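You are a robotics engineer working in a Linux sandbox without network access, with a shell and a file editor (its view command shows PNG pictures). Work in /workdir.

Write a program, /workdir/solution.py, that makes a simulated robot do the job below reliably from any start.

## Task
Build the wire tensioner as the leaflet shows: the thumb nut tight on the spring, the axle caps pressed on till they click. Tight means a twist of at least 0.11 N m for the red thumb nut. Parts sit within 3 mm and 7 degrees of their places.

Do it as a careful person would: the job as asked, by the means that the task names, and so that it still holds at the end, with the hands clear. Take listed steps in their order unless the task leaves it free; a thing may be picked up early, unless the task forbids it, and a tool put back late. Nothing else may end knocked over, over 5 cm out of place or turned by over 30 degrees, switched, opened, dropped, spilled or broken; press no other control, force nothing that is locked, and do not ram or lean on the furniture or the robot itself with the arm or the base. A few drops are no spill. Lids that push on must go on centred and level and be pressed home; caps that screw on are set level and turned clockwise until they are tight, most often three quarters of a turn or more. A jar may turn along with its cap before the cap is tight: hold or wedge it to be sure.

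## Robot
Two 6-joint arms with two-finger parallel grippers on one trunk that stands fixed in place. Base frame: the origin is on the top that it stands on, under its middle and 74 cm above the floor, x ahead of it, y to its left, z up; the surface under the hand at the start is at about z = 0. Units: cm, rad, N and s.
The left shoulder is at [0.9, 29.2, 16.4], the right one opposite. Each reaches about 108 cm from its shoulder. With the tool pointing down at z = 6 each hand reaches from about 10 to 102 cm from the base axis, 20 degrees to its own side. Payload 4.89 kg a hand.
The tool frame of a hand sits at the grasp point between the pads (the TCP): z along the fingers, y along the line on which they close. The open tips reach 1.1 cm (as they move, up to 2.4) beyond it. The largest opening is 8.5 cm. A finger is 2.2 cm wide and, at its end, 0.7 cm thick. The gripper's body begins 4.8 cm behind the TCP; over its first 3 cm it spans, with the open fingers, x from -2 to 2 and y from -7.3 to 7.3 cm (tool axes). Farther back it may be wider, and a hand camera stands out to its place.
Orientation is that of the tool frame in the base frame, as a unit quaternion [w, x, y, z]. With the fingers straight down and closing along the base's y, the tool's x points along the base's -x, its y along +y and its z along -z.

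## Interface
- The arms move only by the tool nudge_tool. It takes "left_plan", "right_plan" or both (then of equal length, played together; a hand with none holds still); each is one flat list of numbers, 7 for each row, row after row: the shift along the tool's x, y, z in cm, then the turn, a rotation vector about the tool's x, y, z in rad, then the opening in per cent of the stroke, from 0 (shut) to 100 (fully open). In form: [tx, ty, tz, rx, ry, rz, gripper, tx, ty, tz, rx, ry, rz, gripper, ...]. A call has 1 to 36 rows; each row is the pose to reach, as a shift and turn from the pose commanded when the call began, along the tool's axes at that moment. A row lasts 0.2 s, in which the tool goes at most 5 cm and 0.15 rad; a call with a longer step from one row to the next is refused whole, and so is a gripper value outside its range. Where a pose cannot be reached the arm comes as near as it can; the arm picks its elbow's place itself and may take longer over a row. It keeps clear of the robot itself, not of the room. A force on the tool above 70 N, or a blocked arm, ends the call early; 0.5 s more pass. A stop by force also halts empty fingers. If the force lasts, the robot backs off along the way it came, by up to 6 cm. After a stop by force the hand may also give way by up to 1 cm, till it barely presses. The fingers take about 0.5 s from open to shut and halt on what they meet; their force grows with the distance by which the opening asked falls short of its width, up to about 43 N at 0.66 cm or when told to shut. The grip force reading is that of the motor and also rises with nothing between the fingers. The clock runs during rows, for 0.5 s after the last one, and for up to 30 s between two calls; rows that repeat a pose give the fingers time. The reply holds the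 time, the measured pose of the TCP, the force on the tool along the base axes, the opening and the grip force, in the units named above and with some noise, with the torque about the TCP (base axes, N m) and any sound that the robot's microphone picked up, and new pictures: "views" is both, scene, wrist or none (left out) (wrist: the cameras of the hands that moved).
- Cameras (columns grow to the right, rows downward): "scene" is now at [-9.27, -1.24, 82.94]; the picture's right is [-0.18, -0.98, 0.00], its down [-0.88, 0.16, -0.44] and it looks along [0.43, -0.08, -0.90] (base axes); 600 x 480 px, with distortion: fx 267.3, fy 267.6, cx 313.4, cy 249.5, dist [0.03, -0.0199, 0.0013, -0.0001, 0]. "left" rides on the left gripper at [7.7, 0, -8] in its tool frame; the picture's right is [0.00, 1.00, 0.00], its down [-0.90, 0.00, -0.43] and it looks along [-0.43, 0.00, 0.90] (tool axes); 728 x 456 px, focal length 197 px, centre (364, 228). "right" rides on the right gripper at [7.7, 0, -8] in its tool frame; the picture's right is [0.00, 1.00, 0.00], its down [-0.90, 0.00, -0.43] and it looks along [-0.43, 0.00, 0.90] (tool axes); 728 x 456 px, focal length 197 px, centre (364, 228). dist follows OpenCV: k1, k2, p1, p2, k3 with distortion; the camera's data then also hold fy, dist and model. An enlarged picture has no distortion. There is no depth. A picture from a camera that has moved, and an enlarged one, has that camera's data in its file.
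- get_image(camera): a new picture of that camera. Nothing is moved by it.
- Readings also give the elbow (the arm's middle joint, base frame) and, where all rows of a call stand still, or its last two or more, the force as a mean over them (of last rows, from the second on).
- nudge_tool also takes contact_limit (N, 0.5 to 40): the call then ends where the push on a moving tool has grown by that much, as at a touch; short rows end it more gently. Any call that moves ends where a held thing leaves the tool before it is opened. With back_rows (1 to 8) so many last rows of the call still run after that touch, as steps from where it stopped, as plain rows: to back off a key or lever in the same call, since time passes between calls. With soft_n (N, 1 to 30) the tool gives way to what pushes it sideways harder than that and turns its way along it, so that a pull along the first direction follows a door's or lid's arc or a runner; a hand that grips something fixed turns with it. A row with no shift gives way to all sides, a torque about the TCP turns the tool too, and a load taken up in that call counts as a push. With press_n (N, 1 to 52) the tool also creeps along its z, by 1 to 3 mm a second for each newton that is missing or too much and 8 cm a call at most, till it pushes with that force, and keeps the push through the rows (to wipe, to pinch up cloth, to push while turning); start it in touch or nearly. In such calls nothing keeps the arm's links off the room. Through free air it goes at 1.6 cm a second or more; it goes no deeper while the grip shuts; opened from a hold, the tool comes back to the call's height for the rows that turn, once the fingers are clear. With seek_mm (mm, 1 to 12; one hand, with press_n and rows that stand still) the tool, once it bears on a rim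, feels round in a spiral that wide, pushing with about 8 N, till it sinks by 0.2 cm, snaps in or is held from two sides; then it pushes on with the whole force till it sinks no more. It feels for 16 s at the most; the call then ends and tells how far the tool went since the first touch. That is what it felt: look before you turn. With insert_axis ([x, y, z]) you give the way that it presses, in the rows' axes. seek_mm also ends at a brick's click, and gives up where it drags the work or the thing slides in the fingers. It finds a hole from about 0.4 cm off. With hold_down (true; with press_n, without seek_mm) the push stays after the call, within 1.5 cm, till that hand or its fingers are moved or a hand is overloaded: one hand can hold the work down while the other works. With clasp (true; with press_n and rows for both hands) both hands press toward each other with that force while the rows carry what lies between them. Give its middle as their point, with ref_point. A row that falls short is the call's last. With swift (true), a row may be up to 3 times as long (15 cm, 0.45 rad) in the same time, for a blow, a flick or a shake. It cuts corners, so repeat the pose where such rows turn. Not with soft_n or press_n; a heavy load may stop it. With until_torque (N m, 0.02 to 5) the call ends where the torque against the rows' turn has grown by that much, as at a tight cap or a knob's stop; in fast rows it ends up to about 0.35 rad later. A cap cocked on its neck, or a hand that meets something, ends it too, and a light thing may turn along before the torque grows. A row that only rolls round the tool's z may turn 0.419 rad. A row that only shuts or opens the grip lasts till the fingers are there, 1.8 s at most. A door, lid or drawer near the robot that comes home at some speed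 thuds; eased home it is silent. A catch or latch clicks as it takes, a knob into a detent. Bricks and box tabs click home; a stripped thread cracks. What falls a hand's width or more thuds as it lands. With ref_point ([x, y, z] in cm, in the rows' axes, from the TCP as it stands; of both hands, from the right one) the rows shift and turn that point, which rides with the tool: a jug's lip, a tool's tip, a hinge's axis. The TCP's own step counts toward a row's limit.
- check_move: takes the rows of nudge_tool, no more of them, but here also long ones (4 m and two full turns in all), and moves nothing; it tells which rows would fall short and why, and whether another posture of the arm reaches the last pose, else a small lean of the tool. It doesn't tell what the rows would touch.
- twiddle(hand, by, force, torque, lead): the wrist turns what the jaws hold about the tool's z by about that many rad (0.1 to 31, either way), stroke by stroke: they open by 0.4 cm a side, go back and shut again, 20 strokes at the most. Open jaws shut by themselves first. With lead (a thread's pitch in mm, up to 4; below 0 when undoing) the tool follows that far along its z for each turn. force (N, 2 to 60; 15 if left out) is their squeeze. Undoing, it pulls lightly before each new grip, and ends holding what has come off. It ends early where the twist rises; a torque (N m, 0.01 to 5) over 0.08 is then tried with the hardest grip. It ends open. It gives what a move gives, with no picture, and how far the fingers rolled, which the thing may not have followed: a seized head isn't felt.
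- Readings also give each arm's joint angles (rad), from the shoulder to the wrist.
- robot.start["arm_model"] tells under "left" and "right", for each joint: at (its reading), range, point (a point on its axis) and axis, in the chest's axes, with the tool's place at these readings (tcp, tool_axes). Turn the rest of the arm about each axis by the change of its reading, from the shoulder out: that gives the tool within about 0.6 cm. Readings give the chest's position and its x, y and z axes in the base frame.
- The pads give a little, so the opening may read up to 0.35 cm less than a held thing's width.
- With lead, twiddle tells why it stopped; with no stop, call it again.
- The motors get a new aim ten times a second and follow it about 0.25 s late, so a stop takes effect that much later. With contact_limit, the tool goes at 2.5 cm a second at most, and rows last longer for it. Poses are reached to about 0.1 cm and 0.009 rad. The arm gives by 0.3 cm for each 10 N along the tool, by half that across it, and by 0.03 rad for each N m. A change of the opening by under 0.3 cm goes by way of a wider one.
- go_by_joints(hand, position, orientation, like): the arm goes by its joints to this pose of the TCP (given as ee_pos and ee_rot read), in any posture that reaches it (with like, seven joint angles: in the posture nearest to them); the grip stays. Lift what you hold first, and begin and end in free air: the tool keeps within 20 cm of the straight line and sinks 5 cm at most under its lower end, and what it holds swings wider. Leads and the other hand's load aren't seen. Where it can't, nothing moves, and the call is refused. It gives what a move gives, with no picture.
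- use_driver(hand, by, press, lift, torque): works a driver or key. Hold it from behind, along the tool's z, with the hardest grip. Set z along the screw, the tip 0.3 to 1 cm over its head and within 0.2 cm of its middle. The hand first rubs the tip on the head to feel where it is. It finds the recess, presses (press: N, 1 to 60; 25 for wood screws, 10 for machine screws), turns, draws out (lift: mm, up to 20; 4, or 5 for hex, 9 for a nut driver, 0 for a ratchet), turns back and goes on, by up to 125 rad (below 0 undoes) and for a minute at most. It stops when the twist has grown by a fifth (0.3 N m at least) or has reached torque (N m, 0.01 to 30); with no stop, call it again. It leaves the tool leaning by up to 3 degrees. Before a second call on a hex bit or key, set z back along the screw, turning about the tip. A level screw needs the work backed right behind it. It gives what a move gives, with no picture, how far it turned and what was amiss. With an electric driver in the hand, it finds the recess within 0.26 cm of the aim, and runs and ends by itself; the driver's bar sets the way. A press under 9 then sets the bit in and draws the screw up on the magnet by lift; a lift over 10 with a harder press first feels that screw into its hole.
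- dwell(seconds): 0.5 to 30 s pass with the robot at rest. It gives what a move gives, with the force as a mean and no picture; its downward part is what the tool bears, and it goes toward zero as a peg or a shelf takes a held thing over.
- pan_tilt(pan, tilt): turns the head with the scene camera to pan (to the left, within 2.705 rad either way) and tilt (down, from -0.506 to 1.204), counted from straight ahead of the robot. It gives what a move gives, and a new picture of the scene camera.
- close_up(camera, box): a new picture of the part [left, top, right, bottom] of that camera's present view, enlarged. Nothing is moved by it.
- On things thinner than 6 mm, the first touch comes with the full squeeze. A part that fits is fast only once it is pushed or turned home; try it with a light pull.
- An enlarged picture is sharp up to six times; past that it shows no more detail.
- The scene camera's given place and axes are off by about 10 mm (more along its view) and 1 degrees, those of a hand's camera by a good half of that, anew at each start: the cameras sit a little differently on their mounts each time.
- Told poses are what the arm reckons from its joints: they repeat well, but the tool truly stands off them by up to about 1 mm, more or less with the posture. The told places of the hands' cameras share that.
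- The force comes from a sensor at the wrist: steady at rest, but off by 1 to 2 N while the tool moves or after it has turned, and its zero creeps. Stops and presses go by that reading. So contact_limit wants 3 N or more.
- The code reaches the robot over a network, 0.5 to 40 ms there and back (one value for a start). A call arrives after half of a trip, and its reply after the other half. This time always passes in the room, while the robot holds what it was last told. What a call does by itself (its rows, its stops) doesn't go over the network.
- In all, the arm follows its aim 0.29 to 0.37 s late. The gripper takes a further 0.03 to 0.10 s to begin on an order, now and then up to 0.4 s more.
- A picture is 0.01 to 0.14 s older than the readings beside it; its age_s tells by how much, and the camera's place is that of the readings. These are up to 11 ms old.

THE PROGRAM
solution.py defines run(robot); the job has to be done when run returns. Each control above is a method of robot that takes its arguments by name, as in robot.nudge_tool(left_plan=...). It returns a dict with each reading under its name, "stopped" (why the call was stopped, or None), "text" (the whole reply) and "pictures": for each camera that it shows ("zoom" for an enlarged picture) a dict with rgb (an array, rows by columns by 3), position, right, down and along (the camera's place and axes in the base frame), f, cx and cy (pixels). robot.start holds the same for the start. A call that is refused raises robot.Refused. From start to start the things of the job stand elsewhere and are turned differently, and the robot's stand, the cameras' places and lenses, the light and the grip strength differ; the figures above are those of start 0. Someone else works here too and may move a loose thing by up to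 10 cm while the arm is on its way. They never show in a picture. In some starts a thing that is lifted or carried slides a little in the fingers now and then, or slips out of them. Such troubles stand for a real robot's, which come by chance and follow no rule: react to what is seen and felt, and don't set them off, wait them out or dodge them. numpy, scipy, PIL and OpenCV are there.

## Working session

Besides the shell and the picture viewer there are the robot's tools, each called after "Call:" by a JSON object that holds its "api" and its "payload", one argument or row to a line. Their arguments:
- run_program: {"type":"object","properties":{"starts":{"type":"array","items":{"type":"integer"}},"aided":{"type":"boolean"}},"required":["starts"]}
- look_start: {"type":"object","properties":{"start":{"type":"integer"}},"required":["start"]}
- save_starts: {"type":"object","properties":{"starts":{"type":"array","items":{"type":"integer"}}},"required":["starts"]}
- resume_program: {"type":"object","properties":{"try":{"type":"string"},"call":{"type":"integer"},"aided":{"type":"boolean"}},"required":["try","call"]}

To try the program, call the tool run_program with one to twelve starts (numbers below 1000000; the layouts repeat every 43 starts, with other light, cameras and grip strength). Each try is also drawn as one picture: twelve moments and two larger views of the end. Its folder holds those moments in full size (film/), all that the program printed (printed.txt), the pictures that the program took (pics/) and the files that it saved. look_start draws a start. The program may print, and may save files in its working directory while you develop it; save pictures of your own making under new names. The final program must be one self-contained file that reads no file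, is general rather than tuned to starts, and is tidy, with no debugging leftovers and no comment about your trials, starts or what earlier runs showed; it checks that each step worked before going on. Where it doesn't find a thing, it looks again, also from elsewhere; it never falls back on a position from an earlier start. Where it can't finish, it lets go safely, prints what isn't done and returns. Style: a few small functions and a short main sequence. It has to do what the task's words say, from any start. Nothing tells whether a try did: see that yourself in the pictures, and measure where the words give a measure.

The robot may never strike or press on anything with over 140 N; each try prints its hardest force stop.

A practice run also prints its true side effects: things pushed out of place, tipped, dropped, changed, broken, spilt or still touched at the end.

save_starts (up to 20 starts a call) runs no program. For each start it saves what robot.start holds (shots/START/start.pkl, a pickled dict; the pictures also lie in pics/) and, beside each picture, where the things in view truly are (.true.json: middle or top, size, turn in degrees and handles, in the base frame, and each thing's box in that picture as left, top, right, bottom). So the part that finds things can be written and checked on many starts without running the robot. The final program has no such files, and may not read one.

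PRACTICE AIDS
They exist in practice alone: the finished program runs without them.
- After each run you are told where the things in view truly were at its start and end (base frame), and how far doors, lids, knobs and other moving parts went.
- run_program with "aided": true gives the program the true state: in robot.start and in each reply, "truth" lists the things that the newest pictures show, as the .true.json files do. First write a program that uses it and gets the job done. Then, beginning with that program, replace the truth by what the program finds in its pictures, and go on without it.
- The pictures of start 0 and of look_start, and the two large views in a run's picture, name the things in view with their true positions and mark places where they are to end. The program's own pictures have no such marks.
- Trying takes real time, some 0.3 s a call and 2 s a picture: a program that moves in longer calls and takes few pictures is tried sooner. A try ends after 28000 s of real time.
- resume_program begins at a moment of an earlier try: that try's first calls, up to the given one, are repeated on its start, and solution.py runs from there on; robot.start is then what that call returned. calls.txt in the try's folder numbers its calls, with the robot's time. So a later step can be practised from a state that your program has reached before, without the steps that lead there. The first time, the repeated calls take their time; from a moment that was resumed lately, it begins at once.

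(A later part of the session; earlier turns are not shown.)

```bash
cd /workdir && ls && cat mk.sh && wc -l src/*.py dev/*.py && cat src/a_geometry.py src/b_fitting.py
```

```text
dev
mk.sh
pics
runs
shots
solution.py
src
start0
#!/bin/bash
# ./mk.sh        -> solution.py with dev logging;  ./mk.sh final -> clean
if [ "$1" = final ]; then cat src/*.py > solution.py; else cat src/*.py $1 dev/spy.py > solution.py; fi
python3 -m py_compile solution.py && rm -rf __pycache__
   134 src/a_geometry.py
   176 src/b_fitting.py
    60 src/c_parts.py
   229 src/d_robot.py
   203 src/e_finding.py
   205 src/f_planning.py
   483 src/g_job.py
    49 dev/c1.py
    42 dev/c2.py
    10 dev/cam.py
    50 dev/dims.py
     4 dev/ed.py
    26 dev/k1.py
    20 dev/k2.py
    13 dev/k3.py
    49 dev/lib0.py
    11 dev/lst.py
    13 dev/m1.py
    33 dev/m2.py
    19 dev/m3.py
    23 dev/m4.py
    34 dev/m5.py
    19 dev/m6.py
    22 dev/m7.py
    22 dev/m8.py
    13 dev/m9.py
    96 dev/mock.py
    12 dev/mont.py
    71 dev/off.py
    80 dev/p1.py
    41 dev/sm.py
    82 dev/spy.py
    23 dev/t1.py
    22 dev/t2.py
    19 dev/t3.py
     6 dev/t4.py
     5 dev/t5.py
     9 dev/v1.py
    12 dev/v2.py
    18 dev/v3.py
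    41 dev/v4.py
    20 dev/v5.py
    11 dev/v6.py
  2530 total
"""Builds the wire tensioner: guide, felt pads, disc, spring, thumb nut, pulleys, axle caps.

The hand cameras find everything: colour gives candidates, and shape models fitted to the edges in
several views give poses. One arm works while the other stands parked. Units are cm, rad and N;
a pose is a 4 x 4 matrix, and most functions also take a stack of them.
"""
import itertools
import re
from collections import Counter, namedtuple
from contextlib import suppress

import cv2
import numpy as np
from numpy.linalg import inv, norm
from scipy.spatial.transform import Rotation

X, Y, Z = np.eye(3)


class Trouble(Exception):
    """A step did not work."""


class NoWay(Trouble):
    """The arm finds no clear way."""


# ---------------------------------------------------------------- geometry

def pose(place=(0, 0, 0), turn=(0, 0, 0)):
    place, turn = np.broadcast_arrays(np.asarray(place, float), np.asarray(turn, float))
    T = np.tile(np.eye(4), place.shape[:-1] + (1, 1))
    T[..., :3, :3] = Rotation.from_rotvec(turn.reshape(-1, 3).copy()).as_matrix().reshape(T[..., :3, :3].shape)
    T[..., :3, 3] = place
    return T


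def about(axis, angles):
    return pose(turn=np.multiply.outer(angles, axis))


def place_of(T):
    return T[..., :3, 3]


def turn_of(T):
    return Rotation.from_matrix(T[..., :3, :3]).as_rotvec()


def yaw_of(T):
    return np.arctan2(T[..., 1, 0], T[..., 0, 0])


def tilt_of(T):
    return np.arccos(np.clip(T[..., 2, 2], -1, 1))


def apply(T, points):
    return np.asarray(points, float) @ np.swapaxes(T[..., :3, :3], -1, -2) + (
        place_of(T)[..., None, :] if T.ndim > 2 else place_of(T))


def products(*stacks):
    """Every product of one pose from each stack, the first stack varying slowest."""
    result = np.eye(4)[None]
    for stack in stacks:
        result = (result[:, None] @ np.reshape(stack, (1, -1, 4, 4))).reshape(-1, 4, 4)
    return result


def unit(v):
    return v / (norm(v, axis=-1, keepdims=True) + 1e-12)


def wrap(angle):
    return (angle + np.pi) % (2 * np.pi) - np.pi


def circle(count):
    return np.arange(count) * 2 * np.pi / count


def grid(*axes):
    return np.array(list(itertools.product(*axes)), float)


class Solid:
    """A box, or a cylinder along its z."""

    def __init__(self, T, half, is_round=False):
        self.T, self.half, self.is_round = T, np.asarray(half, float), is_round

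    def moved(self, T):
        return Solid(T @ self.T, self.half, self.is_round)

    def distance(self, points):
        p = (points - place_of(self.T)) @ self.T[:3, :3]
        if self.is_round:
            q = np.stack([np.hypot(p[..., 0], p[..., 1]), np.abs(p[..., 2])], -1) - self.half[1:]
        else:
            q = np.abs(p) - self.half
        return norm(np.maximum(q, 0), axis=-1) + np.minimum(q.max(-1), 0)


def box(length, width, low, high, at=(0, 0)):
    return Solid(pose([*at, (low + high) / 2]), [length / 2, width / 2, (high - low) / 2])


def cylinder(diameter, low, high, at=(0, 0)):
    return Solid(pose([*at, (low + high) / 2]), [diameter / 2, diameter / 2, (high - low) / 2], True)


def corners(solid, levels=2):
    """Points along the upright edges of a box or round a cylinder, at so many levels."""
    plan = [(np.cos(a), np.sin(a)) for a in circle(24)] if solid.is_round else grid([-1, 1], [-1, 1])
    return apply(solid.T, [(x, y, z) for z in np.linspace(-1, 1, levels) for x, y in plan] * solid.half)


def distance(solids, points):
    return np.min([solid.distance(points) for solid in solids] + [np.full(points.shape[:-1], 99.0)], 0)


def hidden(points, eye, solids):
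    """Which points have a solid between them and the eye."""
    if not solids:
        return np.zeros(len(points), bool)
    frames, half = np.array([s.T for s in solids]), np.array([s.half for s in solids])[..., None] - 0.01
    turned = np.swapaxes(frames[:, :3, :3], 1, 2)
    start, way = turned @ (points.T - frames[:, :3, 3:]), turned @ (eye - points).T + 1e-9
    middle, spread = -start / way, np.abs(half / way)
    enter, leave = np.maximum((middle - spread).max(1), 0), np.minimum((middle + spread).min(1), 1)
    nearest = np.clip(-(start * way)[:, :2].sum(1) / (way[:, :2] ** 2).sum(1), enter, leave)
    aside = np.hypot(start[:, 0] + nearest * way[:, 0], start[:, 1] + nearest * way[:, 1])
    return ((enter < leave) & ((aside < half[:, 0]) | [[not s.is_round] for s in solids])).any(0)

# ---------------------------------------------------------------- fitting shapes to pictures

class View:
    """A picture of a hand camera, with the camera's pose."""

    def __init__(self, picture, arm):
        self.arm = arm
        self.rgb = picture["rgb"].astype(np.float32)
        self.f, self.centre = picture["f"], np.array([picture["cx"], picture["cy"]]) - 0.5
        self.told = pose(picture["position"])
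        self.told[:3, :3] = Rotation.from_matrix(np.array([picture[k] for k in ("right", "down", "along")]).T).as_matrix()
        self.tool = self.told @ inv(CAMERA)
        self.gripper = [solid.moved(self.tool) for solid in gripper_solids(arm.read("finger_gap"))]
        self.slopes = {}

    @property
    def camera(self):
        return self.told @ self.arm.mount

    def project(self, points, camera=None):
        camera = self.camera if camera is None else camera
        local = (points - place_of(camera)) @ camera[:3, :3]
        return self.centre + self.f * local[..., :2] / np.maximum(local[..., 2:], 0.1)

    def scale(self, point):
        """Pixels for each cm at a point."""
        return self.f / max((point - place_of(self.camera)) @ self.camera[:3, 2], 1.0)

    def frames(self, points):
        pixels = self.project(points)
        return ((pixels > 2) & (pixels < np.array(self.rgb.shape[1::-1]) - 3)).all(-1)

    def shows(self, points, solids=()):
        """Which points are in the picture, and hidden neither by the gripper nor by the solids."""
        return self.frames(points) & ~hidden(points, place_of(self.camera), [*self.gripper, *solids])

    def slope(self, pixels, normals, blur):
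        """How strong an edge runs across the normals at the pixels, from 0 to 1."""
        blur = max(0.8, 2 ** (round(2 * np.log2(blur)) / 2))
        if blur not in self.slopes:
            light = np.sqrt(cv2.GaussianBlur(self.rgb, (0, 0), blur) + 4)
            grey = light.mean(2, keepdims=True)
            light = (grey + 2 * (light - grey)) * blur
            self.slopes[blur] = [cv2.Sobel(light, -1, *order, ksize=1) for order in ((1, 0), (0, 1))]
        dx, dy = (sample(image, pixels) for image in self.slopes[blur])
        across = norm(dx * normals[..., :1] + dy * normals[..., 1:], axis=-1)
        along = norm(dx * normals[..., 1:] - dy * normals[..., :1], axis=-1)
        strength = np.maximum(across - along, 0)
        return strength / (strength + 1.0)


def sample(image, pixels):
    flat = pixels.reshape(-1, pixels.shape[-2], 2).astype(np.float32)
    return cv2.remap(image, flat, None, cv2.INTER_LINEAR).reshape(pixels.shape[:-1] + (-1,))


class Shape:
    """Solids, and circles drawn on them, whose edges a picture shows; the bulk is what to keep clear of."""

    def __init__(self, solids, rings=(), spacing=0.12, bulk=None):
        self.solids, self.spacing, self.bulk = solids, spacing, bulk or solids
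        pieces = [self.ring(pose(z * Z), diameter / 2) for diameter, z in rings]
        for solid in solids:
            for end in (-1, 1):
                pieces += [self.ring(solid.T @ pose(end * solid.half * Z), solid.half[0])] if solid.is_round else [
                    self.edge(solid.T, solid.half * np.roll([-1, end, other], k), solid.half * np.roll([1, end, other], k))
                    for other in (-1, 1) for k in range(3)]
        self.fixed = np.concatenate(pieces)

    def ring(self, T, radius):
        angles = circle(max(12, int(2 * np.pi * radius / self.spacing)))
        outward = np.stack([np.cos(angles), np.sin(angles), 0 * angles], 1)
        return np.stack([apply(T, radius * outward), np.cross(Z, outward) @ T[:3, :3].T], 1)

    def edge(self, T, start, end):
        count = max(1, int(norm(end - start) / self.spacing))
        points = apply(T, start + np.outer((np.arange(count) + 0.5) / count, end - start))
        return np.stack([points, np.tile(T[:3, :3] @ unit(end - start), (count, 1))], 1)

    def outline(self, T, view, others=()):
        """The edge points that the view shows of the shape at T, and their directions, in its own frame."""
        eye, pieces = apply(inv(T), place_of(view.camera)), [self.fixed]
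        for solid in self.solids:
            x, y, _ = apply(inv(solid.T), eye)
            if solid.is_round and np.hypot(x, y) > 1.5 * solid.half[0]:
                for angle in np.arctan2(y, x) + np.array([-1, 1]) * np.arccos(solid.half[0] / np.hypot(x, y)):
                    flank = solid.half * [np.cos(angle), np.sin(angle), 1]
                    pieces.append(self.edge(solid.T, flank * [1, 1, -1], flank))
        edges = np.concatenate(pieces)
        edges = edges[~hidden(edges[:, 0], eye, self.solids)]
        edges = edges[view.shows(apply(T, edges[:, 0]), others)]
        return edges[:, 0], edges[:, 1]


def drawn(shape, T, view, others):
    """The shape's edge points in its own frame, their pixels and their normals in the picture."""
    points, directions = shape.outline(T, view, others)
    pixels = view.project(apply(T, points))
    ahead = unit(view.project(apply(T, points + 0.01 * directions)) - pixels)
    return points, pixels, ahead[:, ::-1] * [1, -1]


def match(shape, T, views, blur, shifts=np.zeros((1, 3)), others=()):
    """How well the shape's edges lie on the views' edges, for each shift of the pose."""
    total, count = np.zeros(len(shifts)), 10
    for view in views:
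        points, _, normals = drawn(shape, T, view, others)
        every = max(1, int(blur / shape.spacing))
        if len(points):
            pixels = view.project(apply(T, points[::every]) + shifts[:, None])
            total += every * view.slope(pixels, normals[::every], blur * view.scale(place_of(T))).sum(1)
            count += every * len(points[::every])
    return total / count


def nearest_edges(shape, T, view, reach, others):
    """Edge points of the shape, each with the picture's edge nearest to it and a weight."""
    points, pixels, normals = drawn(shape, T, view, others)
    if not len(points):
        return points, pixels, normals, np.zeros(0)
    reach = max(reach * view.scale(place_of(T)), 2.5)
    steps = np.linspace(-reach, reach, 17)
    strength = view.slope(pixels[:, None] + steps[:, None] * normals[:, None], normals[:, None], reach / 5)
    before, at, after = strength[:, :-2], strength[:, 1:-1], strength[:, 2:]
    peaks = at * (at >= before) * (at > after) * (1 - 0.6 * (steps[1:-1] / reach) ** 2)
    best = np.arange(len(points)), peaks.argmax(1)
    between = 0.5 * (after[best] - before[best]) / np.maximum(2 * at[best] - before[best] - after[best], 1e-6)
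    offsets = steps[1:-1][best[1]] + np.clip(between, -0.5, 0.5) * (steps[1] - steps[0])
    return points, pixels + offsets[:, None] * normals, normals / reach, peaks[best]


def refine(shape, views, model, spread, reaches, others=()):
    """Fits model(numbers) -> (pose, camera mount or None) to the edges; spread is each number's prior."""
    spread = np.asarray(spread, float)
    numbers = np.zeros(len(spread))
    for reach in reaches:
        T, mount = model(numbers)
        if mount is not None:
            views[0].arm.mount = mount
        found = [nearest_edges(shape, T, view, reach, others) for view in views]
        weights = np.concatenate([edges[3] for edges in found])

        def misses(numbers):
            T, mount = model(numbers)
            return np.concatenate([
                ((view.project(apply(T, points), None if mount is None else view.told @ mount) - pixels) * normals).sum(1)
                for view, (points, pixels, normals, _) in zip(views, found)])

        miss = misses(numbers)
        slopes = np.stack([(misses(numbers + step) - miss) / 1e-4 for step in 1e-4 * np.eye(len(numbers))], 1)
        change = np.zeros(len(numbers))
        for width in (1.0, 0.5, 0.3, 0.3):
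            weighted = slopes.T * weights / (1 + ((miss + slopes @ change) / width) ** 2) ** 2
            change = -np.linalg.solve(weighted @ slopes + np.diag(spread ** -2), weighted @ miss + numbers / spread ** 2)
        numbers += change
    return model(numbers)


def narrowing(reach):
    return np.geomspace(reach, 0.05, 7)


def fit(shape, T, views, reach, spread=(1, 1, 1, 0.5, 0.5, 0.5), frame=np.eye(4), others=()):
    """Refines a pose; spread tells how freely it may shift along and turn about the frame's axes."""
    pivot = frame.copy()
    pivot[:3, 3] = place_of(T)
    free = np.flatnonzero(spread)

    def model(numbers):
        move = np.zeros(6)
        move[free] = numbers
        return pivot @ pose(move[:3], move[3:]) @ inv(pivot) @ T, None

    return refine(shape, views, model, np.asarray(spread)[free], narrowing(reach), others)[0]
```

```bash
cd /workdir && cat src/c_parts.py src/d_robot.py
```

```text
# ---------------------------------------------------------------- the things of the job

PLATE_TOP, SEAT_TOP, STUD_TOP, COLLAR_TOP, AXLE_TOP, SOCKET_TOP = 1.6, 2.2, 8.2, 2.4, 4.8, 3.0
STUD, MIDDLE_AXLE, CORNER_AXLE, SOCKET = (-3.0, 1.4), (2.2, -1.8), (5.6, 2.2), (-6.6, -2.4)
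AXLES = (MIDDLE_AXLE, CORNER_AXLE)
PLATE = Shape([box(15.95, 9.95, 0.16, 1.54), box(1.44, 1.84, 1.54, SOCKET_TOP, SOCKET),
               cylinder(3.6, 1.54, 2.12, STUD), cylinder(0.55, 2.12, 6.25, STUD), cylinder(0.6, 6.25, 8.1, STUD),
               *[cylinder(1.17, 1.54, 2.3, axle) for axle in AXLES],
               *[cylinder(0.58, 2.3, 4.75, axle) for axle in AXLES]], spacing=0.2)
BRAKE_BOARD = Shape([box(20, 17, 0, 0.8), cylinder(0.6, 0.8, 1.6, (-6.3, -4.7))], spacing=0.3)
PULLEY_BOARD = Shape([box(20, 17, 0, 0.8), box(1.6, 2.05, 0.8, 2.1, (6.7, 0))], spacing=0.3)
LEAFLET_FOOT = pose([0, -9.4, 0], -0.46 * X)
LEAFLET = Shape([box(42, 0.1, 0, 29.6).moved(LEAFLET_FOOT)], spacing=0.5,
                bulk=[box(42, 12, 0, 29.6, (0, 5.9)).moved(LEAFLET_FOOT)])
UPRIGHT, LYING, INVERTED = about(Y, np.array([0, np.pi / 2, np.pi]))


class Kind(Shape):
    """A kind of part. Its frame is at its middle, with z upward as it is to sit."""

    def __init__(self, name, colour, solids, rings=(), band=None, reversible=False):
        super().__init__(solids, rings)
        self.name, self.colour, self.reversible, self.is_round = name, colour, reversible, solids[0].is_round
        self.corners = np.concatenate([corners(solid) for solid in solids])
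        self.radius, self.height = self.corners[:, 1].max(), np.ptp(self.corners[:, 2])
        self.band = band or (2 * self.radius, -self.height / 2, self.height / 2)
        spins = about(Z, circle(24 if self.is_round else 2))
        self.symmetries = products([UPRIGHT, INVERTED] if reversible else UPRIGHT, spins)


def ring_kind(name, colour, width, height, diameters):
    rings = [(diameter, side * height / 2) for diameter in diameters for side in (-1, 1)]
    return Kind(name, colour, [cylinder(width, -height / 2, height / 2)], rings, reversible=True)


FELT = ring_kind("felt pad", "beige", 3.4, 0.88, [0.7])
SPRING = ring_kind("spring", "dark", 1.35, 1.75, [1.05])
NUT = ring_kind("thumb nut", "red", 2.35, 1.25, [0.76])
LARGE_PULLEY = ring_kind("large pulley", "dark", 4.4, 1.2, [1.41, 0.79])
SMALL_PULLEY = ring_kind("small pulley", "dark", 3.0, 1.2, [1.41, 0.79])
DISC = Kind("pressure disc", "steel", [cylinder(3.58, -0.6, -0.42), cylinder(2.0, -0.42, 0.58)],
            [(0.8, 0.58), (0.8, -0.6)], band=(2.0, -0.3, 0.6))
CAP = Kind("axle cap", "yellow", [cylinder(1.4, -0.8, 0.56), cylinder(1.0, 0.775, 0.78)],
           [(0.7, -0.8), (1.41, 0.3)], band=(1.4, -0.8, 0.6))
GUIDE = Kind("wire guide", "steel", [box(0.96, 1.95, -0.4, 1.8), box(0.6, 1.0, -1.8, -0.4),
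                                     cylinder(1.15, -0.55, 0.55).moved(pose(0.72 * Z) @ LYING)], band=(2.0, -0.3, 1.7))
KINDS = (NUT, CAP, LARGE_PULLEY, SMALL_PULLEY, SPRING, FELT, DISC, GUIDE)


class Thing:
    """A shape at a pose."""

    def __init__(self, shape, T, score=1.0):
        self.shape, self.T, self.score, self.place = shape, T, score, place_of(T)
        self.solids = [solid.moved(T) for solid in shape.bulk]


def solids_of(things):
    return [solid for thing in things for solid in thing.solids]

# ---------------------------------------------------------------- the robot's body

SIDES = {"left": 1, "right": -1}
BASE_X, BASE_Y, SHOULDER_Z = 6.0, 42.0, 16.4
UPPER_ARM, FOREARM, SIDE_STEP, WRIST_STEP, HAND_LENGTH = 42.5, 39.2, 13.4, 10.0, 24.2
FULL_GAP, FINGER_HALF_WIDTH = 8.5, 1.1
ROLL_LIMIT, ELBOW_LIMIT = 2.95, 47.5
PARKED, READY = (-1.8, 22.0, 71.0), (-0.85, 48.0, 36.0)
DOWN = about(Y, np.pi)
CAMERA = pose([7.68, 0, -7.97]) @ about(Y, -0.4445) @ about(Z, np.pi / 2)
MAST = [cylinder(11, 0, 5.5), cylinder(8, 0, 10), box(16, 5.6, 9.3, 12), box(22, 22, 70, 95, (-10, 0)),
        cylinder(4.6, 0, 66).moved(pose([-1, 0, 10], -0.15 * Y))]
BASES = [cylinder(diameter, 0, high, (BASE_X, side * BASE_Y))
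         for side in SIDES.values() for diameter, high in ((15.4, 4), (13, 24))]
FAR_CORNERS = [box(30, 40, 0, 13, (69.5, side * 58)) for side in SIDES.values()]  # outside the working area


def tip_reach(gap):
    """How far the finger tips stand out beyond the TCP."""
    return np.interp(gap, [2.1, 3.4, 4.7, 6.4, 8.5], [2.41, 2.33, 2.14, 1.77, 1.1])


def finger_balls(gap):
    """Balls (x, y, z, radius) in the tool frame that cover the pads."""
    y, tip = gap / 2, tip_reach(gap)
    balls = [(x, y + dy, tip, 0) for x in np.linspace(-1, 1, 5) * FINGER_HALF_WIDTH for dy in (0, 0.7)]
    balls += [(x, y + 0.55, tip - back, 0.65) for x in (-0.55, 0.55) for back in (0.9, 1.9, 2.9)]
    return np.concatenate([balls, np.array(balls) * [1, -1, 1, 1]])


def hand_balls(gap):
    """Balls in the tool frame that cover the links, the gripper's body, the camera and the wrist."""
    knuckle = np.array([0, gap / 2 + 1.4, tip_reach(gap) - 4.9, 1.9])
    side = np.concatenate([np.linspace(knuckle, [0, 5.6, -7.8, 1.9], 4), [(0, 1.5, -7.8, 3)]])
    middle = [(0, 0, z, 4.3) for z in (-10.5, -14, -17.5, -21)] + [(7.9, 0, -9.5, 2.8), (5, 0, -12, 2.2)]
    return np.concatenate([side, side * [1, -1, 1, 1], middle])


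def gripper_solids(gap):
    """What of the gripper hides things from its camera, in the tool frame."""
    y, tip = gap / 2, tip_reach(gap)
    return [box(4.4, 8, -14, -4.6)] + [solid for side in (-1, 1) for solid in (
        box(2.4, 1.3, tip - 4, tip + 0.1, (0, side * (y + 0.65))), box(4.0, 4.5, -9, tip - 3.7, (0, side * (y + 1.75))))]


def in_base(T, balls):
    points = apply(T, balls[:, :3])
    return np.concatenate([points, np.broadcast_to(balls[:, 3:], points.shape[:-1] + (1,))], -1)


class Posture:
    """Where the links of an arm are for a stack of tool poses."""

    def __init__(self, side, T):
        self.shoulder = np.array([BASE_X, side * BASE_Y, SHOULDER_Z])
        self.wrist = place_of(T) - HAND_LENGTH * T[:, :3, 2]
        dx, dy, _ = (self.wrist - self.shoulder).T
        self.azimuth = np.arctan2(side * dy, dx) + np.arcsin(SIDE_STEP / np.maximum(np.hypot(dx, dy), SIDE_STEP))
        c, s = np.cos(self.azimuth), np.sin(self.azimuth)
        ahead, self.inward = np.stack([c, side * s, 0 * c], 1), np.stack([s, -side * c, 0 * c], 1)
        outward = unit(side * np.cross(self.inward, T[:, :3, 2]))
        self.roll = np.arctan2((outward * T[:, :3, 1]).sum(1), -(outward * T[:, :3, 0]).sum(1))
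        self.knob = self.wrist - WRIST_STEP * outward
        self.forearm_end = self.knob - SIDE_STEP * self.inward
        reach, rise = ((self.forearm_end - self.shoulder) * ahead).sum(1), self.knob[:, 2] - SHOULDER_Z
        span = np.hypot(reach, rise)
        lift = np.arctan2(rise, reach) + np.arccos(
            np.clip((UPPER_ARM ** 2 + span ** 2 - FOREARM ** 2) / (2 * UPPER_ARM * span), -1, 1))
        self.elbow = self.shoulder + UPPER_ARM * (np.cos(lift)[:, None] * ahead + np.sin(lift)[:, None] * Z)
        self.leeway = np.min([10 * (ROLL_LIMIT - np.abs(self.roll)), span - 16, 3 * (80.6 - span), reach - 8,
                              ELBOW_LIMIT - side * self.elbow[:, 1]], 0)

    @staticmethod
    def chain(start, end, count, radius):
        points = np.linspace(start, end, count, axis=1)
        return np.concatenate([points, np.full(points.shape[:-1] + (1,), radius)], -1)

    def upper_balls(self):
        joint = self.shoulder + SIDE_STEP * self.inward
        return np.concatenate([self.chain(self.shoulder + 0 * joint, joint, 4, 7.0),
                               self.chain(joint, self.elbow + SIDE_STEP * self.inward, 10, 6.0)], 1)

    def lower_balls(self):
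        return np.concatenate([self.chain(self.wrist, self.knob, 3, 5.6),
                               self.chain(self.knob, self.forearm_end, 3, 5.6),
                               self.chain(self.forearm_end, self.elbow, 9, 5.2)], 1)


def polar_pose(side, azimuth, reach, height):
    """The tool pointing down with its camera toward the arm's base; the azimuth counts outward."""
    c, s = np.cos(azimuth), np.sin(azimuth)
    place = [BASE_X + reach * c + SIDE_STEP * s, side * (BASE_Y + reach * s - SIDE_STEP * c), height]
    return pose(place, side * azimuth * Z) @ DOWN


def ball_gaps(these, those):
    between = norm(these[..., :, None, :3] - those[..., None, :, :3], axis=-1)
    return (between - these[..., :, None, 3] - those[..., None, :, 3]).min((-1, -2))


def line(side, start, end, step=4.0):
    """Poses from start to end, rolling the way that the wrist's range allows."""
    ends = Posture(side, np.array([start, end]))
    natural = side * np.diff(ends.azimuth)[0] - np.diff(ends.roll)[0]
    w, _, _, z = np.roll(Rotation.from_matrix(end[:3, :3] @ start[:3, :3].T).as_quat(), 1)
    swing = natural + wrap(2 * np.arctan2(z, w) - natural)
    lean = turn_of(about(Z, -swing) @ end @ inv(start))
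    shift = place_of(end) - place_of(start)
    count = int(max(norm(shift) / step, (abs(swing) + norm(lean)) / 0.13)) + 1
    share = np.arange(1, count + 1) / count
    path = about(Z, share * swing) @ about(lean, share) @ start
    path[:, :3, 3] = place_of(start) + np.outer(share, shift)
    return path


def raised(T, height):
    """The pose lifted straight up to that height, if it is lower."""
    return pose(max(height - T[2, 3], 0) * Z) @ T


class Arm:
    """One arm with its gripper and its camera."""

    def __init__(self, robot, name):
        self.robot, self.name, self.side = robot, name, SIDES[name]
        self.reply, self.opening, self.clicks = robot.start, FULL_GAP, 0
        self.mount = np.eye(4)  # how the camera sits off its told place
        self.table = self.plate = None  # the table's colour and the plate's pose, as this arm sees them
        self.held, self.span = None, 0  # the part between the fingers, in the tool frame, and its width

    def read(self, what):
        return self.reply[f"{self.name}_{what}"]

    def ask(self, control, **arguments):
        try:
            return getattr(self.robot, control)(**arguments)
        except self.robot.Refused as refusal:
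            raise Trouble(f"{control} was refused: {refusal}") from None

    def call(self, control, **arguments):
        """Runs a control that moves the arm; returns why it was stopped, or None."""
        self.reply = self.ask(control, **arguments)
        self.clicks += bool(re.search(r"heard:.*(snap|click)", self.reply["text"]))
        return self.reply["stopped"]

    @property
    def tool(self):
        T = pose(self.read("ee_pos"))
        T[:3, :3] = Rotation.from_quat(np.roll(self.read("ee_rot"), -1)).as_matrix()
        return T

    @property
    def load(self):
        """What it holds, in the base frame, as a list."""
        return [Thing(self.held.shape, self.tool @ self.held.T)] if self.held else []

    def range_to(self, places):
        return norm((places - [BASE_X, self.side * BASE_Y, 0])[..., :2], axis=-1)

    def rows(self, path):
        local = inv(self.tool) @ np.array(path)
        turns = turn_of(local)
        for before, turn in zip(turns, turns[1:]):
            if norm(turn - before) > np.pi:
                turn -= 2 * np.pi * unit(turn)
        grip = np.full((len(local), 1), np.clip(100 * self.opening / FULL_GAP, 0, 100))
        return {f"{self.name}_plan": np.hstack([place_of(local), turns, grip]).ravel().tolist()}

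    def can_follow(self, path):
        some = path[::-(len(path) // 30 + 1)][::-1]
        with suppress(Trouble):
            return "every row is in reach" in self.ask("check_move", **self.rows(some))["text"]
        return False

    def follow(self, path):
        for first in range(0, len(path), 20):
            stretch = list(path[first:first + 20])
            stopped = self.call("nudge_tool", **self.rows(stretch + stretch[-1:]))
            miss = inv(stretch[-1]) @ self.tool
            if stopped or norm(place_of(miss)) > 0.8 or norm(turn_of(miss)) > 0.06:
                raise Trouble(f"the {self.name} arm did not get there: {stopped or 'it fell short'}")

    def straight(self, goal, step=3.0):
        self.follow(line(self.side, self.tool, goal, step))

    def feel_to(self, goal, force=5):
        """Goes slowly toward the goal until it touches something; returns the distance that is left."""
        path = line(self.side, self.tool, goal, max(0.25, norm(place_of(goal - self.tool)) / 32))
        self.call("nudge_tool", **self.rows([*path, goal]), contact_limit=force)
        return norm(place_of(goal - self.tool))

    def press(self, force, **options):
        """Pushes straight down."""
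        down = (-self.tool[2, :3]).tolist()
        return self.call("nudge_tool", **self.rows([self.tool] * 6), press_n=force, insert_axis=down, **options)

    def grip(self, opening):
        self.opening = opening
        self.call("nudge_tool", **self.rows([self.tool] * 3))

    def sweep(self, *stations):
        """Goes round its own base through stations (azimuth, reach, height)."""
        path = [self.tool]
        for station in stations:
            path += list(line(self.side, path[-1], polar_pose(self.side, *station)))
        self.follow(path[1:])

    def park(self):
        """Folds up over its own base, out of the other arm's way."""
        self.straight(raised(self.tool, 40))
        azimuth = Posture(self.side, self.tool[None]).azimuth[0]
        self.sweep((azimuth, 36, 54), *[(a, *PARKED[1:]) for a in np.linspace(azimuth, PARKED[0], 10)])

    def unpark(self):
        self.sweep(*[(a, *PARKED[1:]) for a in np.linspace(PARKED[0], READY[0], 5)], (READY[0], 34, 56), READY)

    def view(self, target=None, radius=None):
        """A picture of the hand camera: the whole of it, or enlarged round a target."""
        if target is None:
            return View(self.ask("get_image", camera=self.name)["pictures"][self.name], self)
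        x, y, z = apply(inv(self.tool @ CAMERA @ self.mount), target)
        whole = self.robot.start["pictures"][self.name]
        size = np.array(whole["rgb"].shape[1::-1])
        half = size * np.clip(whole["f"] * radius * norm([x, y, z]) / z ** 2 / size[1], 1 / 12, 1 / 2)
        middle = np.clip(size / 2 + whole["f"] * np.array([x, y]) / z, half, size - half)
        frame = [int(round(v)) for v in (*(middle - half), *(middle + half))]
        return View(self.ask("close_up", camera=self.name, box=frame)["pictures"]["zoom"], self)
```

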